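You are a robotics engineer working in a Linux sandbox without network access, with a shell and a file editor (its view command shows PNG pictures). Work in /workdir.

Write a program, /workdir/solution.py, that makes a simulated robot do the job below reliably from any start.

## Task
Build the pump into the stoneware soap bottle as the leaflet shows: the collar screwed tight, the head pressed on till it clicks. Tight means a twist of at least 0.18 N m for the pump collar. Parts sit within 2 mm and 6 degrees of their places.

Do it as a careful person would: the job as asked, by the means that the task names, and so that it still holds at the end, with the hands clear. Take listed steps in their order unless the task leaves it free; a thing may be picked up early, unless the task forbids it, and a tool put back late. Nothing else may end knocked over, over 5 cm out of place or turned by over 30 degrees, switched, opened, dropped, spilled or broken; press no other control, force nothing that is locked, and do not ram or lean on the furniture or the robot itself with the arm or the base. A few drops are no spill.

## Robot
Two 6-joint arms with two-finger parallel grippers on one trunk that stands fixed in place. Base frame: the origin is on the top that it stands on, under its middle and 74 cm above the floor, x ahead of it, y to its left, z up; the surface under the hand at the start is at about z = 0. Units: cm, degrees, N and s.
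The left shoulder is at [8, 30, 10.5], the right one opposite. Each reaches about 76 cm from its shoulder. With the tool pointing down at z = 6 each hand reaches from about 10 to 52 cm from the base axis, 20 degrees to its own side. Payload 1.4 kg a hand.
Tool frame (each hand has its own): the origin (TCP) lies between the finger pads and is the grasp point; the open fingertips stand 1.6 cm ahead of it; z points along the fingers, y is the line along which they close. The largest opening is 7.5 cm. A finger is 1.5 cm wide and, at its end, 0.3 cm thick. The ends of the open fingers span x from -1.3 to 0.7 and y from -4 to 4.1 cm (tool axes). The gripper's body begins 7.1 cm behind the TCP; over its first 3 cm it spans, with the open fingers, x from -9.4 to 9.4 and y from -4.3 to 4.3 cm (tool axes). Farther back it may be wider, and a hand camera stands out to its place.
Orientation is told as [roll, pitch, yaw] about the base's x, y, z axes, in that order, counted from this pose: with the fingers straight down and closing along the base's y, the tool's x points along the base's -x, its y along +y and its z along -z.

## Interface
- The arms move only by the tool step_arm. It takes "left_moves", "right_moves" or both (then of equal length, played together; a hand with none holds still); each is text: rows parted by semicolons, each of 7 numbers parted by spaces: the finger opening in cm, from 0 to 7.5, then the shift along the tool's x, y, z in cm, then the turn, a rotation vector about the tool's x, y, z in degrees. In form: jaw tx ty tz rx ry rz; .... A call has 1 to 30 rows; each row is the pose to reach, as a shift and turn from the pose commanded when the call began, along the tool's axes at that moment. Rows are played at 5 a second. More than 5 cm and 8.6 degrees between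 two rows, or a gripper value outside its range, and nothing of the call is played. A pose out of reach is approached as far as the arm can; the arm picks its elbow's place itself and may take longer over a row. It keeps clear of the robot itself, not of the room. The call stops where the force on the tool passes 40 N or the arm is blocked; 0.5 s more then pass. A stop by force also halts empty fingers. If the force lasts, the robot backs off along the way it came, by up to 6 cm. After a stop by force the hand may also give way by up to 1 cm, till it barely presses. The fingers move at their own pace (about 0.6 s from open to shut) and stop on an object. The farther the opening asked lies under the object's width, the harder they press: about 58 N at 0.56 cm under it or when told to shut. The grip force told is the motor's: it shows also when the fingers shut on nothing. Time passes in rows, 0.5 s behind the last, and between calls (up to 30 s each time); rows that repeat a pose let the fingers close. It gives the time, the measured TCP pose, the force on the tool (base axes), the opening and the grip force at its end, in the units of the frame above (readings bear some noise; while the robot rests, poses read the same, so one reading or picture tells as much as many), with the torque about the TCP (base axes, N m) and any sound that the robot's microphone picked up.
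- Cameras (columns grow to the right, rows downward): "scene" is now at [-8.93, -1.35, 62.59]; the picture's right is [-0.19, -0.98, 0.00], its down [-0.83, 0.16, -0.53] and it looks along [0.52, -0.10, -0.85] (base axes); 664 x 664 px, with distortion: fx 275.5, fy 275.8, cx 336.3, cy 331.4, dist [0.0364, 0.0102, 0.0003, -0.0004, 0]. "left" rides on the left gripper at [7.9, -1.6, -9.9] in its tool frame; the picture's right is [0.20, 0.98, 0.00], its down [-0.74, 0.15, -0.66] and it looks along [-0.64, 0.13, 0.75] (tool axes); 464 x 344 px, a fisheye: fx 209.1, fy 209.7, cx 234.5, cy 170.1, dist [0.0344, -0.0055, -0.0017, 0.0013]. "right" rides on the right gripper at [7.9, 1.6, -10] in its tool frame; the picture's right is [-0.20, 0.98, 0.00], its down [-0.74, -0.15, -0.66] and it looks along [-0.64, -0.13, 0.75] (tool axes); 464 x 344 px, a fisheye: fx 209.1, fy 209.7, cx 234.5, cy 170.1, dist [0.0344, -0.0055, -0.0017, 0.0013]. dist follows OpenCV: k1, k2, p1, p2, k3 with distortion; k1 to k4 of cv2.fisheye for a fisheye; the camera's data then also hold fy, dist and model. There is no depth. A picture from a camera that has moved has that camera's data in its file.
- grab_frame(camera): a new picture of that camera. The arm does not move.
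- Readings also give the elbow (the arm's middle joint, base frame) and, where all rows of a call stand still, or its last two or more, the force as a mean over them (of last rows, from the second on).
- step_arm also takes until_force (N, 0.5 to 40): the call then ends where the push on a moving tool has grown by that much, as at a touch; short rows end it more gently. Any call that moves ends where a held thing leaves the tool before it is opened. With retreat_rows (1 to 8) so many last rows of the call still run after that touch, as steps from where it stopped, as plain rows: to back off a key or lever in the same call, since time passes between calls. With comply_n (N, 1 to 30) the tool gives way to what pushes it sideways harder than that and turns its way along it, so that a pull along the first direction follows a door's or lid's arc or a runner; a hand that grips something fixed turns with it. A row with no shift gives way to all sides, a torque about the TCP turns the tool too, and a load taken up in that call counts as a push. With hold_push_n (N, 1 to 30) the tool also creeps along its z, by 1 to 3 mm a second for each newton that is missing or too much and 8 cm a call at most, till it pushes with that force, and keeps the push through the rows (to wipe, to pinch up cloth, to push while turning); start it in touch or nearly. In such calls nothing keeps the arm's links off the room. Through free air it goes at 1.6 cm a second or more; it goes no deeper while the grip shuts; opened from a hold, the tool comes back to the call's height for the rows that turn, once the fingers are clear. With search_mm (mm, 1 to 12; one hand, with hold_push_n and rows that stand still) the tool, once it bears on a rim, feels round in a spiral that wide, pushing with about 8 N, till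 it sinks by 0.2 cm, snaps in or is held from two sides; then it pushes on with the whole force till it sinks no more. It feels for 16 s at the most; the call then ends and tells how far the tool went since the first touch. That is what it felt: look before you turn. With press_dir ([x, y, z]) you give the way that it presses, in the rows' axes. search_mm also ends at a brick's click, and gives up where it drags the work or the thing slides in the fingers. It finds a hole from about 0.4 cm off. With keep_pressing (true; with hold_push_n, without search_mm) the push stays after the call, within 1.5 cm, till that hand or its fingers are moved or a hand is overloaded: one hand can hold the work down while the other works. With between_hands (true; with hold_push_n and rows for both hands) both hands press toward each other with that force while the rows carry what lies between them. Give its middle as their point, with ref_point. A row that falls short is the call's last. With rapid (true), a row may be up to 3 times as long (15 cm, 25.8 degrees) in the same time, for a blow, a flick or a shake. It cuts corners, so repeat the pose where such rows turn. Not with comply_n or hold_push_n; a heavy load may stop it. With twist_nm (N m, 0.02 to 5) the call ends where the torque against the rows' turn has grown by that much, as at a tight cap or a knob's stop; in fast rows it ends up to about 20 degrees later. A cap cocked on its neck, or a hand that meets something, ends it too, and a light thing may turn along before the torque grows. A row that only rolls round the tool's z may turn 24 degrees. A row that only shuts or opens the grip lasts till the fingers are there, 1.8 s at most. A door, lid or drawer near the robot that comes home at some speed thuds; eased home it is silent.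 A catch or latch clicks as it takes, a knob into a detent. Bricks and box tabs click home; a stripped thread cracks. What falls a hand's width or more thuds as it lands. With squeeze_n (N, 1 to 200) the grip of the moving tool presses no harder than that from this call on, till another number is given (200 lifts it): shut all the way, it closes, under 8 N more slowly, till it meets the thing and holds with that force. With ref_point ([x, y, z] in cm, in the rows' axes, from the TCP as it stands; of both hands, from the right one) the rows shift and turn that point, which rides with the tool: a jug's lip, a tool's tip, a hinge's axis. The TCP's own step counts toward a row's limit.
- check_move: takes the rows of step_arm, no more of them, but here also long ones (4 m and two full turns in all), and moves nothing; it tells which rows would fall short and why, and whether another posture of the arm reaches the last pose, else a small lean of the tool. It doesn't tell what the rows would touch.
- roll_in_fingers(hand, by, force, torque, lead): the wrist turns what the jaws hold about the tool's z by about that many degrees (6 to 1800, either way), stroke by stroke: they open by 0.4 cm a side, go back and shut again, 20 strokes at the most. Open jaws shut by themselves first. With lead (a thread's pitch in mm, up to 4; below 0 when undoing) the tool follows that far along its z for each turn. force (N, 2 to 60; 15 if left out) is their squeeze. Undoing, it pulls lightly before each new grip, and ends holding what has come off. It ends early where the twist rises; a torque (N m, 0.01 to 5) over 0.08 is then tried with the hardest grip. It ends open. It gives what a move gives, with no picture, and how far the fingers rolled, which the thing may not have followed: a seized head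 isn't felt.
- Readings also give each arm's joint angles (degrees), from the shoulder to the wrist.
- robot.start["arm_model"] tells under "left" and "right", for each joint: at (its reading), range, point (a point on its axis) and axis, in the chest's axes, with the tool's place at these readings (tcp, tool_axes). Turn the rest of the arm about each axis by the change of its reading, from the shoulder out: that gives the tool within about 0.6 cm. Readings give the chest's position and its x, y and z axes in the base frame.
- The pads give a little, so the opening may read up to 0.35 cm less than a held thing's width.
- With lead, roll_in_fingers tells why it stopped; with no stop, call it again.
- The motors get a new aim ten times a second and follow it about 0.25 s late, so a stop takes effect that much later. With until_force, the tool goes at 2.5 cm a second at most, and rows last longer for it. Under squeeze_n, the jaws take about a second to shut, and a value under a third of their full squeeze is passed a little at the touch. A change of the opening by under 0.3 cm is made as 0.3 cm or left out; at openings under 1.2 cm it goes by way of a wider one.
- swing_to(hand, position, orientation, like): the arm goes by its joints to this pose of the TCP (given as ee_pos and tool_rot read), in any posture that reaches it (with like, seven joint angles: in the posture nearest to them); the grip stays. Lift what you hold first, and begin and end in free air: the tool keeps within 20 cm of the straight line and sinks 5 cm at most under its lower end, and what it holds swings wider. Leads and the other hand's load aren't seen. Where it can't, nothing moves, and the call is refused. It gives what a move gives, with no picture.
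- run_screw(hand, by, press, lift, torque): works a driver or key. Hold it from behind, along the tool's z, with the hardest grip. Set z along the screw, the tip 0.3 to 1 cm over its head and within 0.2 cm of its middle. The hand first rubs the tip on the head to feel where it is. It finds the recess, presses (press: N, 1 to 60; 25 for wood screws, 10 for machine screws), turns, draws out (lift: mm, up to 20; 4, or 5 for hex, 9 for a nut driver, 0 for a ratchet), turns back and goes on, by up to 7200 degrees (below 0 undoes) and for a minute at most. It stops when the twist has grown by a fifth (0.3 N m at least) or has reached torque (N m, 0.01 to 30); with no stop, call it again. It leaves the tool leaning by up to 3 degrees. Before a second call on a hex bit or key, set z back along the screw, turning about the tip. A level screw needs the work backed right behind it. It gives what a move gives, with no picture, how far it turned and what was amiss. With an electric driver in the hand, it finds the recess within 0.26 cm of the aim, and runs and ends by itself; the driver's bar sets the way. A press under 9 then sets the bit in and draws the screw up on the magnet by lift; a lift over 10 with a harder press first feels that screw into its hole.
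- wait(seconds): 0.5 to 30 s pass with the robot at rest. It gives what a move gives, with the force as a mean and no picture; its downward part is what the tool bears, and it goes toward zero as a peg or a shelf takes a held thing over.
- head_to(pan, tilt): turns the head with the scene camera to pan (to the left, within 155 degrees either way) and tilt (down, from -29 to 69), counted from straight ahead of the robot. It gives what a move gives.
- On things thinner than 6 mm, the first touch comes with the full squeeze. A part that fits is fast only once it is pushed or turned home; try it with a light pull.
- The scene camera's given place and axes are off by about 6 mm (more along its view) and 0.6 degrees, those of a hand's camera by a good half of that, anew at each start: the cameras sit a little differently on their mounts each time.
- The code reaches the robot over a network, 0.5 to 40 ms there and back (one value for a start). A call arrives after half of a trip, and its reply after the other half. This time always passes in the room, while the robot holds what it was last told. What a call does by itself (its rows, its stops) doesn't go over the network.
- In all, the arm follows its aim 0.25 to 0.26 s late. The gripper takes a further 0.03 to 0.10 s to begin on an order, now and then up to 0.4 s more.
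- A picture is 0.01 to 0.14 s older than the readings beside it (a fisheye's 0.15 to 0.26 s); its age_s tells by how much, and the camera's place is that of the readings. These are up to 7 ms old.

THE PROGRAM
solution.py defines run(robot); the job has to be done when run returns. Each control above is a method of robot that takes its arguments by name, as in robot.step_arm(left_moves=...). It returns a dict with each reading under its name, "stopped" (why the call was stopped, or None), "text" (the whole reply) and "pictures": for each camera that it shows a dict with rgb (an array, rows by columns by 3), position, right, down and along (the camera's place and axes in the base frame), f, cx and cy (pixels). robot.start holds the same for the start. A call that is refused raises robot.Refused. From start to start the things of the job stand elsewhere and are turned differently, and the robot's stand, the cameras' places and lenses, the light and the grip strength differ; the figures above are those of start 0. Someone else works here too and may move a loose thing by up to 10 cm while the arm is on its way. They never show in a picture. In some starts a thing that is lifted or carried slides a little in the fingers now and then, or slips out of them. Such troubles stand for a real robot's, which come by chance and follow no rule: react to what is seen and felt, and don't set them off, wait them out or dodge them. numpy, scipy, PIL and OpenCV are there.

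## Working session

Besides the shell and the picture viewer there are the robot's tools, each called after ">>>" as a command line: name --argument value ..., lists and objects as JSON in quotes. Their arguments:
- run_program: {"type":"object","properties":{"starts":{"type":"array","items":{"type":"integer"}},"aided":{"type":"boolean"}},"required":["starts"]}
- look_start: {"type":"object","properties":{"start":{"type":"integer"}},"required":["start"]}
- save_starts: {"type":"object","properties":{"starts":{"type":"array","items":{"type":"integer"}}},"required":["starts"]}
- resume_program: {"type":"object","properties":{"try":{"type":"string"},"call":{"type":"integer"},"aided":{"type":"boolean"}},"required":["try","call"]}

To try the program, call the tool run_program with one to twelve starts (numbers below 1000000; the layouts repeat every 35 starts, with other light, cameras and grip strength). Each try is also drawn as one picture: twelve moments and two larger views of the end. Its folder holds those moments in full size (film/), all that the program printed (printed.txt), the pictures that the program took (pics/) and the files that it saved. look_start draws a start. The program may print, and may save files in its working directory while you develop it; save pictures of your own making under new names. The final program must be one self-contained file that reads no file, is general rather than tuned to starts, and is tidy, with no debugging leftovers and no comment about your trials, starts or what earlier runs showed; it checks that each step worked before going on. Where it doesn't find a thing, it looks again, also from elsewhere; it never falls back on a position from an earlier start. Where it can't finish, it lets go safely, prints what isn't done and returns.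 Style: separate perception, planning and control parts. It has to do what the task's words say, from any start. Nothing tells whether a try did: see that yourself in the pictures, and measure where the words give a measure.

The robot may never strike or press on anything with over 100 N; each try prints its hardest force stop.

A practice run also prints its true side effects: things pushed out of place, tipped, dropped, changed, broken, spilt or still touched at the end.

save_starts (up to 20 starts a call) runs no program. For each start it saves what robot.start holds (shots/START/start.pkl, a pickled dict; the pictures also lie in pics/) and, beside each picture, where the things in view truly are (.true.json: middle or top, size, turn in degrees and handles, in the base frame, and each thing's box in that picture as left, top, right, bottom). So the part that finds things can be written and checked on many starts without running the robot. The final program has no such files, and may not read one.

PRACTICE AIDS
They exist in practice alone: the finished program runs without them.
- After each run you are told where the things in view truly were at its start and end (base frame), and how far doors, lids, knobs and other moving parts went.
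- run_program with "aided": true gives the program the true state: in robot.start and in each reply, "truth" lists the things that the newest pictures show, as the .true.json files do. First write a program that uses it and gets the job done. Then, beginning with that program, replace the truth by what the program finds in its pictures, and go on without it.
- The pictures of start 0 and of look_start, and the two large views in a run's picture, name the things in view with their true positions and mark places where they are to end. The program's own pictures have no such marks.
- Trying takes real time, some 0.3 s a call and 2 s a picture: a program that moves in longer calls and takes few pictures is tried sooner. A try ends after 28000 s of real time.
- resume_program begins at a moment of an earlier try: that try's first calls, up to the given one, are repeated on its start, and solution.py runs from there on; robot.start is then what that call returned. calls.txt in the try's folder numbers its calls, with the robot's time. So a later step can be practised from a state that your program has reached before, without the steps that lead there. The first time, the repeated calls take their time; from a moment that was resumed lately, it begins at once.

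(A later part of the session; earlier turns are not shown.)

```bash
cd /workdir; cat src/34_eyes.py; cat src/36_finder.py
```

```text
CELL = 0.06


def facing_axes(picture, middle, up):
    """Two axes of a plane through middle that faces the camera, the first rising along up."""
    ray = unit(middle - picture.eye)
    across = unit(np.cross(ray, up))
    return np.array([np.cross(across, ray), across])


def facing_grid(picture, middle, up, half):
    """A square of points round middle, CELL apart, that faces the camera."""
    return middle + CELL * np.moveaxis(np.mgrid[-half:half + 1, -half:half + 1], 0, -1) @ facing_axes(picture, middle, up)


def stripes(picture, pixels):
    """How strongly a grid of pixels is striped along its rows."""
    shade = np.log(picture.sample(pixels).mean(-1) + 20)
    fine, coarse = (cv2.GaussianBlur(shade, (0, 0), 1.2, sigmaY=blur) for blur in (0.6, 1.2))
    return cv2.GaussianBlur(np.abs(fine - coarse), (0, 0), 1)


def changes(picture, pixels, earlier, steady):
    """How much a grid of pixels has changed since an earlier picture, which is matched to its steady cells."""
    def change(shift, cells):
        offset = tone(picture.sample(pixels[cells])) - tone(earlier.sample(pixels[cells] + shift))
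        return np.linalg.norm(offset - np.median(offset[steady[cells]], 0), axis=-1)

    shift = min(itertools.product(np.arange(-5, 5.1, 0.5), repeat=2),
                key=lambda shift: np.minimum(change(shift, np.s_[::2, ::2])[steady[::2, ::2]], 0.3).mean())
    return cv2.GaussianBlur(change(shift, np.s_[:]), (0, 0), 0.6, sigmaY=1.5)


def coil_shift(spring, slides, pictures, screens, unstaged=None):
    """How far a spring has slid along these two directions. Being shiny and airy, it has no clear outline:
    its silhouette is matched to where a picture is striped, or differs from the unstaged one without it."""
    middle, half = apply(spring.pose, SPRING.middle), 42
    shifts = np.mgrid[-0.9:0.91:0.03, -0.9:0.91:0.03].reshape(2, -1).T @ slides
    scores = -0.15 * (shifts ** 2).sum(1)
    for picture in pictures:
        points = facing_grid(picture, middle, spring.axis, half)
        pixels, beyond = picture.project(points), points + 3 * unit(points - picture.eye)
        silhouette, seen = spring.hides(picture.eye, beyond, 0), picture.sees(points)
        for screen in screens:
            seen &= ~screen.hides(picture.eye, beyond, 0.12)

        def evidence(signs, known):
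            core = signs[silhouette & known]
            return np.clip(np.log(signs / np.median(core) + 1e-3) + 0.7, -0.4, 0.4) * known if len(core) > 30 else 0 * signs

        votes = evidence(stripes(picture, pixels), seen)
        if unstaged and np.abs(difference(unstaged.pose, picture.pose)).max() < 1.5:
            known = seen & unstaged.sees(points + 60 * unit(points - picture.eye), 0.05)
            steady = known & ~spring.hides(picture.eye, beyond, 0.4)
            if steady[::2, ::2].sum() > 150 and known[silhouette].sum() > 0.6 * seen[silhouette].sum():
                votes = evidence(changes(picture, pixels, unstaged, steady), known)
        sums = cv2.filter2D(votes.astype(np.float32), -1, silhouette * CELL ** 2, borderType=cv2.BORDER_CONSTANT)
        scores += picture.sample(half + shifts @ facing_axes(picture, middle, spring.axis)[::-1].T / CELL, sums)
    return shifts[scores.argmax()]


def is_outlined(kind):
    """The ball and the spring mirror what is round them, so their outlines tell little."""
    return kind not in (BALL, SPRING)


def is_doubtful(thing):
    return is_outlined(thing.kind) and thing.support < 0.36


class Eyes:
    """Takes pictures and pins each of them to the board, whose place defines the world."""

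    # a held part's play in the fingers (cm and degrees, in the tool's axes), and the reaches of its fit
    FIRM = [0.04, 0.03, 0.04], [0.7, 1, 0.5], (10, 3, 2, 2)
    LOOSE = [0.25, 0.03, 0.25], [1.5, 5, 1], (20, 5, 2, 2)

    def __init__(self, link):
        self.link, self.arms = link, link.arms
        self.room = None
        self.scene = None
        self.unstaged = None  # a picture of the bottle before a part was brought to it

    def find_board(self, picture):
        """The largest blue patch on the table, as a board with its long side facing the robot."""
        x, y = np.meshgrid(np.arange(5, 65, 0.25), np.arange(-45, 45, 0.25), indexing="ij")
        colours = picture.sample(picture.project(np.stack([x, y, np.full_like(x, BOARD_TOP)], -1)))
        blue = (blueness(colours) > 0.04) & (colours.max(-1) > 50)
        blue = cv2.morphologyEx(blue.astype(np.uint8), cv2.MORPH_OPEN, np.ones((9, 9)))
        count, labels, stats, _ = cv2.connectedComponentsWithStats(blue)
        if count < 2:
            return None
        patch = labels == 1 + stats[1:, cv2.CC_STAT_AREA].argmax()
        middle, size, turn = cv2.minAreaRect(np.column_stack([x[patch], y[patch]]).astype(np.float32))
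        turn = wrap(2 * (turn + 90 * (size[0] > size[1]))) / 2
        board = Thing(BOARD, pose([*middle, 0], rot_z(turn)), spread([2, 2, 0], [0, 0, 5]))
        fit([board], [picture], (10, 6, 4, 2, 2))
        board.cov = spread(0, 0)
        return board if board.support > 0.3 else None

    def look(self, camera):
        return self.develop(camera, self.link.call("grab_frame", camera=camera)["pictures"][camera])

    def develop(self, camera, data):
        picture = Picture(data)
        picture.camera = camera
        picture.bottles = [copy.copy(thing) for thing in self.room.things.values() if thing.kind is BOTTLE]
        arm = self.arms.get(camera)
        if arm:
            arm.true_to(None)
            picture.pose, picture.cov = arm.calibration.camera(arm.reading, arm.lag)
        elif self.scene is not None and np.allclose(self.scene[0], picture.pose, atol=0.05):
            picture.pose, picture.cov = self.scene[1], self.scene[2] + spread(0.02, 0.02)
        given, cov = picture.pose, picture.cov
        picture.screens = [each.standing for each in self.arms.values()]
        doubt = 3.6 * np.sqrt(4 * np.trace(cov[:3, :3]) + np.trace(cov[3:, 3:]))
        reaches = (30, 20, 10, 5, 3, 2) if doubt > 2.5 and arm else (10, 5, 3, 2) if doubt > 1.2 else (5, 2)
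        board = self.room.board
        fit([board], [picture], reaches, self.room.obstacles())
        if board.support * board.points < 20:
            picture.pose, picture.cov = given, cov
        elif arm:
            arm.calibration.learn_board(arm.reading, arm.lag, picture, given, cov)
            arm.update()
        else:
            self.scene = Picture(data).pose, picture.pose, picture.cov
        if arm:
            arm.true_to(picture.pose @ inverse(arm.calibration.mount))
        picture.screens = [each.standing for each in self.arms.values()]
        return picture

    def learn_fingers(self, picture):
        """Corrects the camera's seat on the hand by where the empty fingers show."""
        arm = self.arms[picture.camera]
        fingers = Thing(finger_pair(arm.gap), np.eye(4), spread(0.02, 0.2))
        view = copy.copy(picture)
        expected, cov = arm.calibration.mount, spread(0.25, 0.25)
        view.pose, view.cov, view.screens = expected, cov, []
        fit([fingers], [view], (8, 5, 3, 2))
        if fingers.support > 0.4:
            arm.calibration.learn_fingers(view, expected, cov)
            arm.update()

    def measure(self, things, pictures, reaches=(6, 3, 2, 2)):
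        """Fits things to pictures, and takes over what that shows of where the hands are."""
        fit(things, pictures, reaches, self.room.obstacles(things))
        self._true_hands(pictures)
        note("measured", things, pictures)

    def _true_hands(self, pictures):
        for picture in pictures:
            if picture.camera in self.arms:
                arm = self.arms[picture.camera]
                arm.true_to(picture.pose @ inverse(arm.calibration.mount))

    def measure_bottle(self, picture):
        """Measures where the bottle stands, also if it has been pushed a little; tells whether it was seen."""
        bottle, self.unstaged = self.room.things["bottle"], picture
        before = bottle.pose
        for doubt, reaches, enough in ((0.25, (12, 3, 2), 0.55), (1.0, (30, 8, 3, 2), 0.35)):
            self.measure(self.assembly(doubt), [picture], reaches)
            if bottle.support > enough:
                return True
            bottle.pose = before
        return False

    def measure_built(self, part, pictures, sink, tilt, across=0.05):
        """Measures how a part sits in the bottle; tells whether it was seen there."""
        shown = self.assembly()
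        part.cov = spread([across, across, sink], [tilt, tilt, 5 * (part.kind is HEAD)])
        self.measure(shown, pictures, (10, 4, 2, 2))
        if part.support > 0.3:
            part.home = part.seat
        return part.support > 0.3

    def assembly(self, doubt=0.12):
        """The bottle and the built parts that show, set up for a fit."""
        things, built = self.room.things, self.room.built
        bottle = things["bottle"]
        if not self.room.steadied:
            bottle.pose = pose([*bottle.position[:2], self.room.floor(bottle.position)])
        bottle.cov = spread([doubt, doubt, 0.01], np.array([0.1, 0.1, 0]) * (5 if self.room.steadied else 1))
        shown, covers = [bottle], {"gasket": "barrel", "barrel": "collar", "ball": "barrel", "spring": "barrel"}
        for name in built[1:]:
            part = things[name]
            if covers.get(name) not in built:
                part.seat, part.cov = part.home, part.play
                shown.append(part)
        return shown

    @staticmethod
    def _seat_in(fingers, held, grip, seat, tip, shift, turn):
        """Sets a held part up for a fit: centred between the fingers, tipped so far about their
        closing line, and with this much play."""
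        seat = shifted(seat, [0, -apply(seat, grip)[1], 0])
        held.carrier, held.seat = fingers, turned(seat, rot_y(tip), apply(seat, grip))
        lever = np.hstack([np.eye(6, 3), twists_about(np.eye(3), apply(held.pose, [grip]), held.position)])
        lever = lever @ np.kron(np.eye(2), fingers.pose[:3, :3])
        held.cov = lever @ spread(shift, turn) @ lever.T

    def sight(self, arm, pictures, unsure=False):
        """Measures a held part against the fingers and the bottle. A part that has slid or tipped
        in the fingers is found by further, wider fits."""
        held, own = arm.held, next(picture for picture in pictures if picture.camera == arm.hand)
        for picture in pictures:
            picture.screens = [self.arms[OTHER[arm.hand]].standing]
        fingers = Thing(finger_pair(arm.gap), arm.tool, spread(0.08, 0.25))
        fingers.ride(own)
        bodies = [*pictures, *[self.room.things[name] for name in self.room.built], fingers, held]
        before, best = [(body.seat, body.cov) for body in bodies], None
        trials = [(0, self.LOOSE, 0), (0, self.FIRM, 0.08)] if unsure else [(0, self.FIRM, 0), (0, self.LOOSE, 0.08)]
        outlined = is_outlined(held.kind)
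        if unsure and len(pictures) > 1 and held.kind is not BARREL:
            trials += [(tip, self.LOOSE, 0.1) for tip in (20, -20, 40, -40, 60, -60)]
        for tip, (shift, turn, reaches), margin in trials:
            for body, (seat, cov) in zip(bodies, before):
                body.seat, body.cov = seat, cov
            self._seat_in(fingers, held, arm.pinch.point, held.seat, tip, shift, turn)
            things = [*self.assembly(), fingers] + [held] * outlined
            fit(things, sorted(pictures, key=lambda picture: picture is own), reaches, self.room.obstacles(things))
            support = things[-1].support
            if best is None or support - margin > best[0]:
                best = support - 0.1 * bool(tip), support, things[0].support, [(body.seat, body.cov) for body in bodies]
            if support > 0.6 or not outlined:
                break
        _, held.support, things[0].support, fitted = best
        for body, (seat, cov) in zip(bodies, fitted):
            body.seat, body.cov = seat, cov
        if held.kind is SPRING and len(pictures) > 1:
            barrel, slides = self.room.things["barrel"], fingers.pose[:3, 0:3:2].T
            if barrel.distance(apply(held.pose, SPRING.shell)).min() > 0.95:
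                held.pose = shifted(held.pose, coil_shift(held, slides, pictures, [fingers, barrel], self.unstaged))
        held.carrier, tool = arm, fingers.pose
        self._true_hands(pictures)
        arm.true_to(tool)
        note("measured", [thing for thing in things if thing not in (fingers, held)] + [held], pictures)


# ======================================================================================
# PERCEPTION 3: finding loose things by their colour and silhouette
# ======================================================================================

# A colour is a mean and a deviation of (blueness, greenness, log brightness), counted from the board's.
WHITE = (-0.21, 0.03, 0.08), (0.06, 0.02, 0.35)
GREY = (-0.16, 0.01, -0.3), (0.09, 0.025, 0.5)
BLUE = (0.85, 0.1, -0.8), (0.3, 0.06, 0.4)
BRASS = (-1.0, 0.24, -0.5), (0.35, 0.08, 0.55)
BLACK = (-0.2, 0, -1.6), (0.3, 0.05, 0.45)
BOARD_COLOURS = [((0, 0, 0), (0.035, 0.012, 0.15)), ((0.02, 0, -0.4), (0.06, 0.025, 0.35))]
TABLE_COLOURS = [((0, 0, 0), (0.055, 0.015, 0.13)), ((-0.14, 0.03, -0.4), (0.12, 0.03, 0.3))]
TABLE_TONE = np.array([-0.54, 0.08, 0])
BRINK_COLOUR = (-0.2, 0.03, -0.2), (0.2, 0.03, 0.4)

# tilts: how the thing may lie; discs: its dark holes and even faces, as (height, radius, facing up or down, is a hole)
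Looks = namedtuple("Looks", "colour cell tilts discs", defaults=[()])
LOOKS = {BOTTLE: Looks(WHITE, 0.45, [0]), BARREL: Looks(WHITE, 0.2, [87, 180]),
         COLLAR: Looks(BRASS, 0.18, [0, 25, 90, 180], [(2.93, 0.56, 1, True), (0, 1.5, -1, True)]),
         HEAD: Looks(BRASS, 0.16, [0, 35, 75, 180], [(0, 0.5, -1, True), (2.2, 1.05, 1, False)]),
         PISTON: Looks(BLUE, 0.13, [0, 94, 180]), GASKET: Looks(BLACK, 0.1, [0, 25]),
         BALL: Looks(GREY, 0.1, [0]), SPRING: Looks(GREY, 0.13, [0, 90])}


def tone(rgb):
    red, green, blue = np.moveaxis(np.log(rgb + 8), -1, 0)
    return np.stack([blue - red, green - (red + blue) / 2, (red + green + blue) / 3], -1)


def likelihood(tones, colour):
    mean, deviation = np.array(colour)
    return (1 + (((tones - mean) / deviation) ** 2).sum(-1) / 8) ** -5.5 / deviation.prod()


def skin(kind, spacing):
    """Points just under a thing's surface, about so far apart."""
    axes = [np.arange(low, high, spacing / 2.5) for low, high in zip(kind.shell.min(0) - 0.1, kind.shell.max(0) + 0.1)]
    points = np.stack(np.meshgrid(*axes), -1).reshape(-1, 3)
    depth = -Thing(kind, np.eye(4)).distance(points)
    points = points[(depth > 0.2 * spacing) & (depth < 0.62 * spacing)]
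    return points[np.unique((points / spacing).round(), axis=0, return_index=True)[1]].astype(np.float32)


class Window:
    """A small square of a picture, facing its camera, with each cell's evidence for a kind of thing."""
< truncated lines 286-473 >
...  points[..., 2] += lift[:, None]
        ways = CIRCLE[::3, :2].astype(np.float32)
        props = (points - points.mean(1, keepdims=True))[..., :2] @ ways.T - 5 * np.maximum(gaps + lift[:, None] - 0.15, 0)[..., None]
        return points, np.column_stack([places, lift]) - turns @ centre, np.maximum(-props.max(1).min(1), 0)

    def matches(self, kind, place, pictures):
        """The ways in which a thing could lie near a place, by how well they fill its colour in the pictures."""
        middle = np.r_[place[:2], self.room.floor(place) + (5 if kind is BOTTLE else 1)]
        windows = [Window(self.backdrop(picture), kind, middle) for picture in pictures]
        tilts, seeds = LOOKS[kind].tilts, []
        for tilt, yaw, spin in itertools.product(tilts, range(0, 360, 30), (90, 270)):
            lying = 0 < tilt < 180
            if kind is HEAD and (lying or spin == 90) or spin == 90 and (lying or yaw < 60):
                seeds.append((0, rot_z(yaw) @ rot_y(tilt) @ rot_z(spin), middle[:2]))
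        for scatter, keep in ((1, 36), (0.8, 24), (0.7, 16), (0.6, 12), (0.5, 9), (0.35, 7), (0.25, 5), (0.15, 5), (0.1, 5)):
            noise = self.random.normal(size=(len(seeds), max(16, 150 // len(seeds)), 5)) * scatter
            noise *= self.random.uniform(size=noise.shape) < 0.7
            noise[:, 0] = 0
            twists = noise[..., :3].reshape(-1, 3) * [1, 1, 1.3] * (len(tilts) > 1) * min(14, 35 / kind.radius)
            turns = Rotation.from_rotvec(twists, degrees=True).as_matrix() @ np.repeat([s[1] for s in seeds], noise.shape[1], 0)
            places = np.repeat([s[2] for s in seeds], noise.shape[1], 0) + noise[..., 3:].reshape(-1, 2) * (0.5 + kind.radius / 8)
            points, origins, toppling = self._resting(kind, turns, places)
            scores = sum(window.scores(points, origins, turns) for window in windows)
            scores = (scores - np.abs(scores) * 0.25 * np.tanh(2 * toppling)).reshape(noise.shape[:2])
            best = scores.argmax(1) + np.arange(len(seeds)) * noise.shape[1]
            best = best[np.argsort(-scores.max(1))]
            best = best[np.argsort(repeats(kind, turns[best]), kind="stable")][:keep]
            seeds = [(scores.flat[i], turns[i], places[i]) for i in best]
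        return [Match(scores.flat[i], self._fit(windows, points[i]), pose(origins[i], turns[i])) for i in best]

    @staticmethod
    def _fit(windows, points):
        found, wrong, whole = sum(window.overlap(points) for window in windows)
        return found / (found + wrong + 0.15 * whole)

    def _credit(self, points):
        """Less than 1 near places that have been a letdown."""
        return 0.75 ** sum(np.linalg.norm((points - place)[..., :2], axis=-1) < 1.8 for place in self.letdowns)

    def _places(self, kind, pictures, count=3):
        """The likeliest places for a thing, each with the pictures that show it best."""
        spacing = 0.8 if kind is BOTTLE else 0.35
        points = Backdrop.grid(self.room, spacing, {BOTTLE: 4.5, GASKET: 0.2}.get(kind, 0.8))
        total, weights = np.zeros((2, *points.shape[:2]))
        shares = []
        for picture in pictures:
            evidence = self.backdrop(picture).evidence(points.reshape(-1, 3), kind).reshape(total.shape)
            sharp = picture.focal[0] * picture.eye[2] / ((points - picture.eye) ** 2).sum(-1)
            total += evidence * sharp
            weights += np.abs(evidence) * sharp
            shares.append(cv2.blur(np.abs(evidence) * sharp, (7, 7)))
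        mean = np.maximum(total / (weights + 1.5), 0).astype(np.float32)
        mean = cv2.GaussianBlur(mean, (0, 0), min(kind.radius / 2.2, 2.2 if kind is BOTTLE else 1.5) / spacing)
        mean *= self._credit(points)
        for _ in range(count):
            peak = np.unravel_index(mean.argmax(), mean.shape)
            if mean[peak] < 0.03:
                return
            best = np.argsort([-share[peak] for share in shares])[:3]
            yield points[peak], [pictures[i] for i in best if shares[i][peak] > 0.5]
            mean[np.linalg.norm((points - points[peak])[..., :2], axis=-1) < max(2, kind.radius)] = 0

    def newcomers(self, kind, picture, earlier):
        """The places where something has turned up since an earlier picture of the same view, the plainest first."""
        points = Backdrop.grid(self.room, 0.2, 0.4)
        now, before = (tone(each.sample(picture.project(points))).astype(np.float32) for each in (picture, earlier))
        known = self.backdrop(picture).behind(points.reshape(-1, 3), kind)[2].reshape(points.shape[:2]) & earlier.sees(points)
        signs = np.minimum(standing_out(now), standing_out(now - before))
        signs = cv2.GaussianBlur(np.clip(signs - 0.06, 0, 0.3) * known, (0, 0), 2.5) * self._credit(points) ** 3
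        for _ in range(4):
            peak = np.unravel_index(signs.argmax(), signs.shape)
            note("newcomer", kind.name, points[peak], signs[peak])
            if signs[peak] > 0.012:
                yield points[peak]
            signs[np.linalg.norm((points - points[peak])[..., :2], axis=-1) < 3.5] = 0

    def find(self, kind, pictures, least=0.33):
        """Looks for a thing all over these pictures; tells whether a match at least so good was found."""
        best = Match(0, 0, None)
        rival = {COLLAR: HEAD, HEAD: COLLAR}.get(kind)
        for place, views in self._places(kind, pictures):
            match = self.matches(kind, place, views)[0] if views else best
            match = match._replace(fit=match.fit * self._credit(place))
            if match.fit > max(least, best.fit):
                if rival is None or rival.name in self.room.things or self.matches(rival, place, views)[0].score < match.score:
                    best = match
            if best.fit > 0.6:
                break
        note("found", kind.name, best)
        if best.pose is not None:
            self.room.things.setdefault(kind.name, Thing(kind, best.pose)).pose = best.pose
        return best.pose is not None

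    def _skin(self, thing):
        return apply(thing.pose, self.skins[thing.kind]).astype(np.float32)

    def fill(self, thing, pictures):
        """How much of a thing's silhouette has its colour, and how much of it was seen at all."""
        points = self._skin(thing)
        windows = [Window(self.backdrop(picture), thing.kind, points.mean(0)) for picture in pictures]
        evidence = np.concatenate([window.evidence[window.silhouettes(points[None])[0] > 0] for window in windows])
        return np.maximum(evidence, 0).sum() / (np.abs(evidence).sum() + 1), np.abs(evidence).mean()

    @staticmethod
    def _glitters(ball, picture):
        """Whether the ball's place has the speckled grey of mirroring steel."""
        tones = tone(picture.sample(picture.project(facing_grid(picture, ball.position, [1, 0.1, 0], 6))))
        speckle = np.abs(tones[..., 2] - cv2.GaussianBlur(tones[..., 2], (0, 0), 2.5))
        return np.median(speckle) > 0.04 and np.percentile(tones[..., 0], 15) > -0.22

    def is_there(self, thing, picture):
        fill, seen = self.fill(thing, [picture])
        note("fill", thing.kind.name, fill, seen)
        return fill > 0.4 or seen < 0.25 or (self._glitters(thing, picture) if thing.kind is BALL else thing.support > 0.6)

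    def _hover(self, kind, at):
        """How far a thing would be over the board or the table."""
        shell = apply(at, kind.shell)
        return (shell[:, 2] - self.room.floor(shell)).min()

    def is_perched(self, thing):
        return self._hover(thing.kind, thing.pose) > 0.6

    def _ground(self, thing):
        """Has a thing rest on what is under it, squarely if it nearly does; sets its covariance for a fit."""
        kind, middle = thing.kind, apply(thing.pose, thing.kind.middle)
        lying = kind in (SPRING, COLLAR) and abs(thing.axis[2]) < 0.7
        axis = thing.axis * ([1, 1, 0] if lying else UP)
        square = turned(thing.pose, rot_between(thing.axis, axis), middle)
        square = shifted(square, -UP * self._hover(kind, square))
        foot = apply(square, kind.shell)
        foot = foot[foot[:, 2] < foot[:, 2].min() + 0.05]
        if (angle_between(thing.axis, axis) < (25 if kind in (SPRING, PISTON) else 7)
                and np.mean(foot[:, 2] - self.room.floor(foot) < 0.06) > 0.6):
            thing.pose, doubt = square, spread([0.15, 0.15, 0.03], [0.7, 0.7, 5])
        else:
            thing.pose = shifted(thing.pose, -UP * self._hover(kind, thing.pose))
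            doubt = spread([0.15, 0.15, 0.08], min(6, 14 / kind.radius))
        lever = np.hstack([np.eye(6, 3), twists_about(np.eye(3), middle[None], thing.position)])
        thing.cov = lever @ doubt @ lever.T

    def _outlined(self, thing, at, pictures):
        """A copy of a thing, fitted to its edges from this pose; and from some beside it, if it lies at a slant."""
        trials, middle = [], apply(at, thing.kind.middle)
        for way in (0 * UP, *CIRCLE[::6]):
            trial, views = Thing(thing.kind, turned(at, rot(8 * way), middle)), [copy.copy(picture) for picture in pictures]
            for reaches in ((5, 3, 2), (3, 2))[:2 * (thing.kind is not BALL)]:
                self._ground(trial)
                fit([trial], views, reaches, self.room.obstacles([thing]))
            trials.append(trial)
            if not is_outlined(thing.kind) or abs(trial.axis[2]) > 0.999 or trial.support > 0.7:
                break
        return max(trials, key=lambda trial: trial.support)

    def confirm(self, thing, pictures):
        """Finds out from close pictures how exactly a thing lies. Tells whether that is beyond
        doubt; None if the thing is not there."""
        if self.is_perched(thing):
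            thing.cov = spread([0.15, 0.15, 0.04], 1.5)
            return thing.carrier is not None or self.refine(thing, pictures[-1]) or None
        matches = self.matches(thing.kind, self._skin(thing).mean(0), pictures)
        if matches[0].fit < 0.3:
            return None
        tried = []
        for match, repeated in zip(matches, repeats(thing.kind, np.array([match.pose[:3, :3] for match in matches]))):
            if repeated or match.score < 0.8 * matches[0].score:
                continue
            trial = self._outlined(thing, match.pose, pictures)
            tried.append((3 * match.score / matches[0].score + trial.support, trial))
            note("rival", thing.kind.name, match, trial)
        tried.sort(key=lambda pair: -pair[0])
        thing.pose = tried[0][1].pose
        self._ground(thing)
        standing = abs(thing.axis[2]) > 0.999
        if thing.kind is not BALL:
            self.eyes.measure([thing], pictures, (3, 2, 2))
        clear = len(tried) == 1 or tried[0][0] > tried[1][0] + 0.2 / len(pictures)
        doubtful = thing.kind in (COLLAR, HEAD) and thing.support < 0.5
        return clear and len(pictures) > int(not standing) + int(doubtful)

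    def refine(self, thing, picture):
        """A last look at a thing whose pose is known well; tells whether it is still there."""
        if thing.kind is not BALL:
            thing.cov = thing.cov + spread(0.04, 0.3)
            self.eyes.measure([thing], [picture], (4, 3, 2))
        return self.is_there(thing, picture)

    def is_inside(self, kind, picture):
        """Whether a picture from above shows the ball or the spring in the barrel. The empty throat
        is black; the ball shows grey inside a black ring, which the spring then covers."""
        bottle = self.room.things["bottle"].pose

        def brightness(middle, radius, share=50):
            return np.percentile(picture.sample(picture.project(apply(bottle, middle + radius * CIRCLE))).mean(-1), share)

        core = brightness(UP * 7.6, 0.25)
        ring = min(brightness(np.array([x, y, 7.6]), radius, 65) for radius in (0.58, 0.63, 0.68)
                   for x, y in itertools.product(np.arange(-0.2, 0.21, 0.05), repeat=2))
        note("inside", kind, ring / core, core / brightness(UP * 11.79, 0.95))
        return core > 0.15 * brightness(UP * 11.79, 0.95) if kind is BALL else ring > core

    def lodged_spring(self, picture):
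        """The pose of a spring that leans out of the barrel and so darkens its rim, seen from above; or None."""
        mouth = apply(self.room.things["barrel"].pose, UP * 10.79)
        rim = picture.sample(picture.project(mouth + 0.95 * CIRCLE)).mean(-1)
        dark = (rim < 0.7 * np.median(rim)) & picture.sees(mouth + 0.95 * CIRCLE, 0.03)
        lean = unit(dark @ CIRCLE)
        return pose(mouth - 0.12 * UP - 0.36 * lean, rot_between(UP, UP + 0.87 * lean)) if dark.sum() > 2 else None

    def askew(self, part, upright, mouth, pictures):
        """The pose of a part that has tipped about a mouth from this upright pose, and stuck there; or None.
        A gasket may also hang on the rim, with its foot on the bottle's shoulder."""
        best = None
        guesses = [turned(upright, rot(way * tilt), mouth) for tilt, way in itertools.product((15, 30, 45), CIRCLE[::3])]
        if part.kind is GASKET:
            guesses += [pose(mouth + 1.1 * way - 0.26 * UP, rot_between(UP, UP + 2 * way)) for way in CIRCLE[::2]]
        for guess in guesses:
            trial = Thing(part.kind, guess, spread(0.25, 7))
            fit([trial], [copy.copy(picture) for picture in pictures], (10, 4, 2), self.room.obstacles([part]))
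            if trial.points > 60 and (best is None or trial.support > best.support):
                best = trial
        note("askew", best and best.support)
        return best.pose if best and best.support > 0.55 else None

    def _outlined_bottle(self, picture, doubt, reaches):
        """A copy of the bottle, fitted to its edges in a picture."""
        bottle = self.room.things["bottle"]
        trial = Thing(BOTTLE, pose([*bottle.position[:2], self.room.floor(bottle.position)]), spread([doubt, doubt, 0.01], 0.1))
        fit([trial], [copy.copy(picture)], reaches, self.room.obstacles([bottle]))
        trial.support *= trial.points > 25
        return trial

    def find_bottle(self, picture, least=0.4):
        """Looks for the bottle all over a picture; tells whether that much of its outline was found."""
        if not self.find(BOTTLE, [picture]):
            return False
        trial = self._outlined_bottle(picture, 0.7, (8, 3, 2))
        self.room.things["bottle"].pose = trial.pose
        return trial.support > least

    def bottle_has_moved(self):
        """Looks at the bottle with the scene camera, and follows it if someone has moved it."""
        bottle, picture = self.room.things["bottle"], self.eyes.look("scene")
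        before, support = bottle.pose, self._outlined_bottle(picture, 0.15, (2, 2)).support
        if (support < 0.6 and self.find_bottle(picture, max(0.55, support + 0.15))
                and np.linalg.norm(bottle.position - before[:3, 3]) > 1.3):
            return True
        bottle.pose = before
        return False
```

```bash
cd /workdir; sed -n 44,240p src/36_finder.py
```

```text
class Window:
    """A small square of a picture, facing its camera, with each cell's evidence for a kind of thing."""

    def __init__(self, backdrop, kind, middle):
        picture = backdrop.picture
        self.picture, self.eye, self.cell, self.discs = picture, picture.eye, LOOKS[kind].cell, LOOKS[kind].discs
        self.distance = np.linalg.norm(middle - picture.eye)
        self.axes = rot_between(UP, middle - picture.eye)
        self.half = int((1.3 * kind.radius + 1.7) / self.cell)
        steps = np.arange(-self.half, self.half + 1) * self.cell
        points = middle + steps[:, None, None] * self.axes[:, 0] + steps[:, None] * self.axes[:, 1]
        self.evidence = backdrop.evidence(points.reshape(-1, 3), kind)
        self.sharpness = min(1.0, picture.focal[0] / self.distance / 10)
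        self.weight = self.sharpness * self.cell ** 2

    def _cells(self, points):
        local = (points - self.eye.astype(np.float32)) @ self.axes.astype(np.float32)
        cells = local[..., :2] * (self.distance / self.cell / local[..., 2:]) + (self.half + 0.5)
        return np.clip(cells, 0, 2 * self.half).astype(int) @ [2 * self.half + 1, 1]

    def silhouettes(self, points):
        """For each set of points, the cells that they cover."""
        covered = np.zeros((len(points), len(self.evidence)), np.float32)
        covered[np.arange(len(points))[:, None], self._cells(points)] = 1
        return covered

    def _brightness(self, points):
        return tone(self.picture.sample(self.picture.project(points)))[..., 2]

    def scores(self, points, origins, turns):
        """For each way to lie, how well it has its colour in its silhouette and its discs in their places."""
        scores = self.silhouettes(points) @ self.evidence * self.weight
        spokes = CIRCLE[::2] @ turns.transpose(0, 2, 1)
        for height, radius, side, hole in self.discs:
            middles = (origins + height * turns[:, :, 2])[:, None]
            core, inner, rim = (self._brightness(middles + r * spokes) for r in (0.3 * radius, 0.7 * radius, radius + 0.2))
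            evidence = self.evidence[self._cells(middles + (radius + 0.2) * hole * spokes)]
            if hole:
                shown = soft(rim - inner - 0.3, 0.25) * (evidence > 0)
            else:
                even = soft(0.06 - np.abs(inner + np.roll(inner, 6, 1) - core - np.roll(core, 6, 1)), 0.03)
                shown = even * soft(np.abs(rim - inner) - 0.08, 0.08) * soft(0.12 - np.abs(inner - core), 0.05)
            facing = side * (unit(self.eye - middles[:, 0]) * turns[:, :, 2]).sum(1)
            scores += 3 * self.sharpness ** 2 * np.clip(4 * facing - 0.8, 0, 1) * ((shown - 0.35) * (evidence != 0)).mean(1)
        return scores

    def overlap(self, points):
        """How much of one silhouette has the colour, and how much differs, in it and round it."""
        inside = self.silhouettes(points[None])[0]
        size = 2 * int(0.7 / self.cell) + 1
        round_it = cv2.dilate(inside.reshape(2 * self.half + 1, -1), np.ones((size, size))).ravel() - inside
        found, missing = np.maximum(self.evidence, 0), np.maximum(-self.evidence, 0)
        return self.weight * np.array([inside @ found, inside @ missing + round_it @ found, inside.sum()])


def standing_out(tones):
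    """How much each cell of a map differs from the median of those round it."""
    levels = np.clip(128 + 80 * (tones - np.median(tones, (0, 1))), 0, 255).astype(np.uint8)
    return np.linalg.norm(levels.astype(np.float32) - cv2.medianBlur(levels, 21), axis=-1) / 80


def local_median(values, mask, width):
    """The median of the masked values round each cell of a map; where there are none, the median of all."""
    levels = np.linspace(*np.percentile(values[mask], [0.5, 99.5]), 17)
    step = levels[1] - levels[0] + 1e-6
    above = np.clip((values[..., None] - levels) / step + 0.5, 0, 1).astype(np.float32) - 0.5
    votes = cv2.GaussianBlur(above * mask[..., None], (0, 0), width) + 0.03 * above[mask].mean(0)
    crossing = np.clip(votes[..., :-1] / (votes[..., :-1] - votes[..., 1:] + 1e-9), 0, 1)
    return levels[0] + step * crossing.sum(-1)


class Backdrop:
    """The bare board and table as one picture shows them, under its uneven light."""

    LOW, HIGH, SPACING = np.array([-28.0, -38.0]), np.array([24.0, 38.0]), 0.8

    def __init__(self, room, picture, fallback):
        self.room, self.picture = room, picture
        self.points = self.grid(room, self.SPACING, 0)
        self.tones = tone(picture.sample(picture.project(self.points)))
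        self.usual = [np.median(self.tones[mask], 0) if mask.sum() > 100 or fallback is None else fallback.usual[i]
                      for i, mask in enumerate(self._bare())]
        gain = np.clip(TABLE_TONE[0] / (self.usual[1] - self.usual[0])[0], 0.7, 1.6)
        self.gain, self.lights = np.array([gain, gain, 1]), {}

    @classmethod
    def grid(cls, room, spacing, height):
        """Points so high over the board and the table round it."""
        axes = [np.arange(low, high, spacing) for low, high in zip(cls.LOW, cls.HIGH)]
        points = apply(room.board.pose, np.stack(np.meshgrid(*axes, [0], indexing="ij"), -1)[:, :, 0])
        points[..., 2] = room.floor(points) + height
        return points

    def behind(self, points, skip=None):
        """What lies behind points in the picture: is it board, is it table, is it known at all, and where."""
        room, eye, back = self.room, self.picture.eye, inverse(self.room.board.pose)
        rays = points - eye
        hits = [eye + rays * ((z - eye[2]) / np.minimum(rays[:, 2:], -1e-3)) for z in (BOARD_TOP, 0)]
        top, foot = ((np.abs(apply(back, hit)[:, :2]) - BOARD_HALF).max(1) for hit in hits)
        pixel = np.linalg.norm(rays, axis=1) / self.picture.focal[0]
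        hit = np.where(top[:, None] < 0, *hits)
        known = self.picture.sees(points, margin=0.015) & (apply(inverse(room.leaflet), hit)[:, 0] < -pixel)
        known &= (np.hypot(hit[:, 0], hit[:, 1]) > 7.5) & (hit[:, 0] > 0) & (np.abs(hit[:, 1]) < 48)
        known &= (hit[:, 0] > 11) | (np.abs(hit[:, 1]) < 18.5)
        for thing in room.obstacles() + self.picture.bottles:
            if thing.kind is not skip and not isinstance(thing.carrier, Arm):
                known[known] = ~thing.hides(eye, hit[known], 0.1 + np.median(pixel))
        return top < -0.3 - pixel, np.minimum(top, foot) > 0.15 + pixel, known, apply(back, hit)[:, :2]

    def _bare(self):
        """The cells of the grid that show the board, and those that show the table."""
        *surfaces, known, _ = self.behind(self.points.reshape(-1, 3))
        known &= np.linalg.norm(self.points - self.picture.eye, axis=-1).ravel() < 2.3 * self.picture.eye[2]
        return [(known & surface).reshape(self.points.shape[:2]) for surface in surfaces]

    def light(self, places, width):
        """How board and table differ from their usual tone within about width of these places."""
        if width not in self.lights:
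            self.lights[width] = [
                np.stack([local_median(self.tones[..., k] - usual[k], mask, width / self.SPACING) for k in range(3)], -1)
                if mask.sum() > 100 else 0 * self.tones for mask, usual in zip(self._bare(), self.usual)]
        cells = np.clip((places - self.LOW) / self.SPACING, 0, np.array(self.tones.shape[:2]) - 1).round().astype(int)
        return [light[cells[:, 0], cells[:, 1]] * self.gain for light in self.lights[width]]

    def tones_at(self, points):
        return (tone(self.picture.sample(self.picture.project(points))) - self.usual[0]) * self.gain

    def evidence(self, points, kind):
        """For each point: 1 where the picture has a kind's colour, -1 where it shows bare board or table, else 0."""
        tones, table = self.tones_at(points), (self.usual[1] - self.usual[0]) * self.gain
        on_board, on_table, known, places = self.behind(points, kind)
        lights = self.light(places, 2 + kind.radius * (0.6 if kind is BOTTLE else 0.25))
        bare = sum(there * (likelihood(tones - usual - light, lit) + 0.1 * likelihood(tones - usual, lit)
                            + 0.2 * likelihood(tones - usual - light / 2, shaded))
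                   for there, usual, light, (lit, shaded)
                   in zip((~on_table, ~on_board), (0, table), lights, (BOARD_COLOURS, TABLE_COLOURS)))
        brink = 20 * likelihood(tones, BRINK_COLOUR) * ~(on_board | on_table)
        light = np.where(on_table[:, None], lights[1], lights[0])
        own = (likelihood(tones, LOOKS[kind].colour) + likelihood(tones - light, LOOKS[kind].colour)) / 2
        against = 0.5 if kind is SPRING else 1
        return (known * (own / against - bare * against - 0.15) / (own / against + bare + brink + 0.5)).astype(np.float32)


Match = namedtuple("Match", "score fit pose")


def repeats(kind, turns):
    """For each way to lie, how many of those before it are much the same."""
    alike = turns[:, :, 2] @ turns[:, :, 2].T
    if kind is HEAD:
        alike = np.minimum(alike, turns[:, :, 0] @ turns[:, :, 0].T)
    return np.tril((np.abs(alike) if kind is SPRING else alike) > 0.93, -1).sum(1)


class Finder:
    """Finds out where the loose things are and how they lie."""

    def __init__(self, eyes):
        self.eyes, self.room = eyes, eyes.room
        self.skins = {kind: skin(kind, looks.cell * 1.15) for kind, looks in LOOKS.items()}
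        self.latest = {}
        self.letdowns = []  # places where the thing now wanted was not got
        self.random = np.random.default_rng(0)

    def backdrop(self, picture):
        if picture.backdrop is None:
            fallback = self.latest.get(picture.camera, self.latest.get("scene"))
            picture.backdrop = self.latest[picture.camera] = Backdrop(self.room, picture, fallback)
        return picture.backdrop

    def find_leaflet(self, picture):
        """The line where the leaflet stands on the table, behind the board."""
        x, y = np.meshgrid(np.arange(15.5, 30, 0.15), np.arange(-16, 16.1, 1.0))
        points = apply(self.room.board.pose, np.stack([x, y, 0 * x], -1))
        tones = self.backdrop(picture).tones_at(points)
        paper = np.sign(likelihood(tones, GREY) - likelihood(tones - TABLE_TONE, TABLE_COLOURS[0])) * picture.sees(points)
        lines = [(foot, turn, x - foot + y * np.tan(turn * RAD))
                 for foot in np.arange(16.5, 27, 0.15) for turn in np.arange(-12, 12.1, 1.0)]
        foot, turn, _ = max(lines, key=lambda line: (paper * np.sign(line[2]) * (np.abs(line[2]) < 1.2)).sum())
        self.room.leaflet = self.room.board.pose @ pose([foot - 0.4, 0, 0], rot_z(turn) @ rot_y(20))

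    def _resting(self, kind, turns, places):
        """A thing so turned, with its centre over these places, lowered on to what is under it:
        its skins, its origins, and by how far its weight misses its support."""
        centre = self.skins[kind].mean(0)
        points = (self.skins[kind] - centre) @ turns.transpose(0, 2, 1).astype(np.float32)
        points[..., :2] += places[:, None].astype(np.float32)
        gaps = points[..., 2] - self.room.floor(points).astype(np.float32)
        lift = 0.25 * LOOKS[kind].cell - gaps.min(1)
        points[..., 2] += lift[:, None]
        ways = CIRCLE[::3, :2].astype(np.float32)
        props = (points - points.mean(1, keepdims=True))[..., :2] @ ways.T - 5 * np.maximum(gaps + lift[:, None] - 0.15, 0)[..., None]
        return points, np.column_stack([places, lift]) - turns @ centre, np.maximum(-props.max(1).min(1), 0)

    def matches(self, kind, place, pictures):
```

```bash
cd /workdir; sed -n 1,330p src/60_work.py
```

```text
# ======================================================================================
# CONTROL 2: getting about, taking parts and putting them in
# ======================================================================================


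def note(*words):
    pass


class Mover:
    """Takes the hands from place to place."""

    def __init__(self, link, eyes, finder):
        self.link, self.arms, self.eyes, self.finder = link, link.arms, eyes, finder
        self.room, self.things = eyes.room, eyes.room.things
        self.planner = Planner(self.room, self.arms)
        self.watcher = None

    def other(self, arm):
        return self.arms[OTHER[arm.hand]]

    def posture(self, arm, tool, margin=-2):
        q = self.planner.joints(arm.hand, tool, margin)
        if q is None:
            raise Trouble(f"the {arm.hand} arm does not reach")
        return q

    def _drive(self, arm, goal, need):
        """Follows a route with this much room, if there is one; tells whether the arm arrived."""
        if not self.room.steadied and self.finder.bottle_has_moved():
            raise Trouble("the bottle has been moved")
        if not arm.counted:
            arm.recount()
        route = self.planner.route(arm.hand, goal, need) if self.planner.clearance(arm.hand, goal) > 0.3 else None
        return bool(route) and arm.follow(route, pace=2.8 if arm.held else 3.5, hold=2)

    def travel(self, arm, goal):
        for need in (2.0, 2.0, 1.2, 0.6):
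            if self._drive(arm, goal, need):
                return
            note("no way", arm.hand, need, self.planner.clearance(arm.hand, goal), self.planner.clearance(arm.hand, arm.angles))
            if not self.room.steadied:
                self.park(self.other(arm))
        raise Trouble(f"the {arm.hand} arm finds no way")

    def park(self, arm):
        rest = self.planner.rest(arm.hand)
        if arm is self.watcher:
            self.watcher = None
        return np.abs(arm.angles - rest).max() < 3 or self._drive(arm, rest, 2.0) or self._drive(arm, rest, 0.8)

    def make_room(self, arm, tools, gap):
        """Parks the other arm if it is near any of these poses."""
        figures = [arm.figure(self.posture(arm, tool), gap) for tool in tools]
        if min(spheres_apart(figure.spheres, self.other(arm).standing.spheres) for figure in figures) < 6:
            self.park(self.other(arm))

    def withdraw(self, arm):
        """Takes a hand straight out of a tight place: upwards, or backwards where that is roomier."""
        def roominess(way):
            postures = [self.planner.joints(arm.hand, shifted(arm.tool, way * far), -2) for far in (0.7, 1.5, 3)]
            return sum(-9 if q is None else min(1, self.planner.clearance(arm.hand, q)) for q in postures)

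        for _ in range(5):
            if self.planner.clearance(arm.hand, arm.angles) > 1.2:
                return
            way = UP if arm.held else max((UP, -arm.tool[:3, 2]), key=roominess)
            if not arm.line(shifted(arm.tool, way * 3)):
                return

    def look_at(self, arm, points, distances, elevations, skip=(), earlier=()):
        """A picture that has some points in plain view, from another side than the earlier ones; or None."""
        target, screens = points.mean(0), [self.other(arm).standing, *self.room.obstacles(skip)]

        def cost(spot):
            q, eye = spot
            turn = min([60] + [angle_between(eye - target, picture.eye - target) for picture in earlier])
            return sweep(q - arm.angles) - 200 * self.planner.view(arm.hand, q, points, screens).mean() - 1.5 * turn

        spots = self.planner.lookouts(arm.hand, target, distances, elevations, 2.0, 16)
        if not spots:
            return None
        self.travel(arm, min(spots, key=cost)[0])
        return self.eyes.look(arm.hand)

    def post(self, arm, target, tall, tools, push):
        """Sends the other hand to where its camera sees the target from the side while arm takes these poses.
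        It also keeps clear of where that arm is aimed when it pushes down with so many newtons."""
        other, self.watcher = self.other(arm), None
        postures = [self.posture(arm, tool) for tool in tools]
        figures = [arm.figure(q + arm.effort(q, PUSH * push)) for q in postures[1:] if push]
        figures += [arm.figure(q) for q in postures]
        goal = self.planner.post(other.hand, target, tall, figures, min(8, 3 + self.link.crowdings))
        if goal is None:
            self.park(other)
        else:
            if self.planner.clearance(other.hand, goal) < 2:
                self.park(arm)
            self.travel(other, goal)
            other.relax()
            self.watcher = other

    def pictures(self, arm):
        self.link.call("wait", seconds=0.5)
        return [self.eyes.look(each.hand) for each in (self.watcher, arm) if each]


class Handler(Mover):
    """Takes parts, passes them from hand to hand and sets them down."""

    GRIP_GAUGE = np.diag(1 / np.array([0.1, 0.1, 0.09, 2, 2, 2]))

    def __init__(self, link, eyes, finder):
        super().__init__(link, eyes, finder)
        self.grasps = Grasps(self.planner)

    def shut_on(self, arm, name, pinch, squeeze=None):
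        arm.fingers(pinch.jaw, squeeze or pinch.squeeze, 8)
        if abs(arm.gap - pinch.width) > 0.45:
            arm.fingers(pinch.width + 1.3, 200)
            raise Missed(f"the fingers did not get hold of the {name}")

    def examine(self, thing):
        """Looks at a loose part from close by till it is clear how it lies; gives the pictures."""
        points, pictures = apply(thing.pose, thing.kind.shell), []
        arm = self.arms["left" if points[:, 1].mean() > 0 else "right"]
        self.park(self.other(arm))
        near = 10.5 + thing.kind.radius * 0.7
        for _ in range(4):
            picture = (self.look_at(arm, points, (near, near + 4), (35, 75), [thing], pictures)
                       or self.look_at(arm, points, (near + 4, near + 14), (30, 90), [thing], pictures))
            if picture is None:
                break
            pictures.append(picture)
            if self.confirm(thing, pictures):
                break
        return pictures

    def confirm(self, thing, pictures):
        sure = self.finder.confirm(thing, pictures)
        if sure is None:
            raise Lost(f"the {thing.kind.name} is not where it was seen", pictures)
        return sure

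    def approach(self, step):
        """Brings an open hand over a part; gives the way to take it, and a last picture of it."""
        thing = self.things[step.name]
        way = self.grasps.way(step, thing)
        if way is None:
            raise Lost(f"no hand can get at the {step.name}")
        note("way", step, way)
        arm = self.arms[way.hand]
        self.make_room(arm, [thing.pose @ way.hold], way.opening)
        arm.fingers(way.opening, 200)
        self.travel(arm, self.posture(arm, shifted(thing.pose @ way.hold, UP * way.rise)))
        for _ in range(3):
            picture = self.eyes.look(arm.hand)
            if not self.finder.refine(thing, picture):
                raise Lost(f"the {step.name} is not where it was seen", [picture])
            hover = shifted(thing.pose @ way.hold, UP * way.rise)
            if np.linalg.norm(arm.miss(hover, PAD)[:2]) < 0.45:
                break
            arm.line(hover)
        return way, picture

    def grip(self, step):
        """Shuts a hand on a part where it lies; gives that arm and its way."""
        thing = self.things[step.name]
        self.link.sounds.clear()
        pictures = self.examine(thing)
        way, picture = self.approach(step)
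        if is_doubtful(thing):
            self.confirm(thing, [*pictures, picture])
            way, _ = self.approach(step)
        arm, tool = self.arms[way.hand], thing.pose @ way.hold
        arm.line(shifted(tool, UP * 0.35))
        arm.settle(tool, PAD, self.GRIP_GAUGE)
        if way.pinch.overhang < 0.1:
            arm.dip(0.3)
            arm.relax()
        note("before grip", step, arm, tool)
        self.shut_on(arm, step.name, way.pinch)
        note("gripped", step, arm, tool)
        arm.hold(thing, way.pinch)
        return arm, way

    def take(self, step):
        arm, way = self.grip(step)
        thing, lying = arm.held, arm.held.pose
        arm.line(shifted(arm.tool, UP * (way.rise + 1)))
        self.withdraw(arm)
        if arm.gap < way.pinch.jaw + 0.12:
            self.eyes.sight(arm, [self.eyes.look(arm.hand)], True)
            if thing.support < 0.3:
                arm.release().pose = lying
                arm.fingers(way.opening, 200)
                raise Missed(f"the {step.name} has not come up with the fingers")
        return arm

    def sight(self, arm, unsure=False):
        self.eyes.sight(arm, self.pictures(arm), unsure)

    def hand_over(self, giver, step):
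        """Passes the held part to the other hand, which grips it from its other end."""
        taker, thing, self.watcher = self.other(giver), giver.held, None
        self.sight(giver, True)
        plan = self.grasps.handover(step, giver.hand, giver.pinch, inverse(thing.seat))
        if plan is None:
            self.set_down(giver)
            raise Trouble(f"the {step.name} can't be passed to the other hand")
        note("handover", plan.cost, plan.place[:3, 3])
        self.make_room(giver, [plan.place @ inverse(thing.seat)], giver.gap)
        self.travel(giver, self.posture(giver, plan.place @ inverse(thing.seat)))
        taker.fingers(plan.pinch.width + 1.2, 200)
        self.travel(taker, self.posture(taker, backed(thing.pose @ plan.hold, 4)))
        self.watcher = taker
        for distance in (2.2, 0, 0):
            self.sight(giver, distance > 0)
            if distance and is_doubtful(thing):
                self.park(taker)
                self.set_down(giver)
                raise Trouble(f"it is not clear how the {step.name} is held")
            tool = backed(thing.pose @ plan.hold, distance)
            if np.linalg.norm(difference(tool, taker.tool)[:3]) > 0.6:
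                taker.line(tool)
            taker.settle(tool, PAD, self.GRIP_GAUGE / (1 + distance / 2))
        note("before grip", step, taker, tool)
        self.shut_on(taker, step.name, plan.pinch)
        note("gripped", step, taker, tool)
        taker.hold(giver.release(), plan.pinch)
        giver.fingers(giver.pinch.width + 0.9, rows=4)
        giver.line(backed(giver.tool, 4))
        self.watcher = giver
        self.sight(taker, True)
        return taker

    def set_down(self, arm):
        """Puts the held part on a free spot of the board."""
        tool = self.grasps.setting_down(arm.hand, arm.held)
        if tool is None:
            raise Trouble(f"there is no place to put the {arm.held.kind.name}")
        self.make_room(arm, [tool], arm.gap)
        self.travel(arm, self.posture(arm, shifted(tool, UP * 3)))
        arm.line(shifted(tool, UP * 0.3))
        arm.dip(0.45)
        arm.release()
        arm.relax()
        arm.fingers(arm.pinch.width + 1, rows=4)
        arm.line(shifted(arm.tool, UP * 4))

    def ready(self, arm, step):
        """The hand that holds the part well for putting it in, after handovers if need be."""
        for _ in range(3):
            if arm.pinch in step.pinches and self.grasps.fitting(arm.hand, step, inverse(arm.held.seat))[0] < np.inf:
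                return arm
            arm = self.hand_over(arm, step)
        self.set_down(arm)
        raise Trouble(f"the {step.name} is held too awkwardly")


class Fitter(Handler):
    """Puts held parts into the bottle."""

    def mouth(self, step):
        guide = self.things[step.guide]
        return apply(guide.pose, UP * guide.kind.shell[:, 2].max())

    def height(self, thing):
        return apply(inverse(self.things["bottle"].pose), thing.position)[2]

    def off_centre(self, thing, step):
        return np.linalg.norm((thing.position - self.mouth(step))[:2])

    def goal(self, arm, step, height, spin=None):
        """The tool's pose that has the held part in line with its guide, at this height."""
        bottle, mouth = self.things["bottle"], self.mouth(step)
        turn = rot_between(arm.held.axis, bottle.axis) @ arm.held.pose[:3, :3] if spin is None else rot_z(spin)
        return pose(mouth + bottle.axis * (height - (mouth - bottle.position) @ bottle.axis), turn) @ inverse(arm.held.seat)

    def sight_over_bottle(self, arm, unsure=False):
        self.sight(arm, unsure)
        bottle = self.things["bottle"]
        if bottle.points > 60 and bottle.support < 0.2:
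            raise BottleLost("the bottle is not where it was")

    def line_up(self, arm, step, gate, hover=0.0, aim=(0, 0, 0), unsure=False):
        """Brings the held part into a gate. With hover, a dip by that much will centre it."""
        height, centre, tolerance = gate
        for attempt in range(7):
            self.sight_over_bottle(arm, unsure and not attempt)
            point = apply(arm.held.seat, UP * centre)
            arc = arm.rates(apply(arm.tool, point))[:, 1]
            goal = shifted(self.goal(arm, step, height), arc[:3] * hover / arc[2] + aim)
            gauge = arm.gauge(tolerance, 0.25 if hover else max(0.13, 1.5 * tolerance), 1.5 if hover else 2.0)
            note("gate", step, arm, goal, -arm.miss(goal, point)[:3])
            if excess(gauge @ arm.miss(goal, point)).max() < 1 + attempt / 10:
                return
            self.posture(arm, goal, 0)
            arm.settle(goal, point, gauge / 0.9, 6)
        if np.linalg.norm(arm.miss(goal, point)[:3]) > 0.3 + tolerance:
            raise Trouble(f"the {step.name} can't be lined up with the bottle")

    def enter(self, arm, step):
        """Dips the part into a tight opening. Where it rests on the rim instead, it is lifted and aimed anew.
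        The spring tips in the fingers then, which can't be seen well, so it is soon put down to be taken afresh."""
        rim, (depth, lift, attempts) = step.rim[0], (0.8, 1.3, 4) if step.kind is SPRING else (0.55, HOVER, 6)
        arm.line(self.goal(arm, step, rim + HOVER + 0.1))
        for attempt in range(attempts):
            aim = rot_z(137.5 * attempt)[:, 0] * 0.06 * np.sqrt(max(0, attempt - 1))
            self.line_up(arm, step, step.rim, HOVER, aim)
            arm.dip(self.height(arm.held) - rim + depth)
            if step.kind is HEAD:
                arm.press(PUSH * 8)
            self.sight_over_bottle(arm)
            note("dipped", step, arm, self.height(arm.held) - rim)
            if self.height(arm.held) < rim - depth + 0.3 and self.off_centre(arm.held, step) < 0.5:
                return
            if step.kind is HEAD:
                arm.relax()
            arm.dip(self.height(arm.held) - rim - lift)
        if step.kind is SPRING:
            self.withdraw(arm)
            self.set_down(arm)
        raise Trouble(f"the {step.name} does not go in")

    def bring(self, arm, step):
        """Carries the held part to the bottle and into its opening, while the other hand watches."""
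        _, spin = self.grasps.fitting(arm.hand, step, inverse(arm.held.seat))
```

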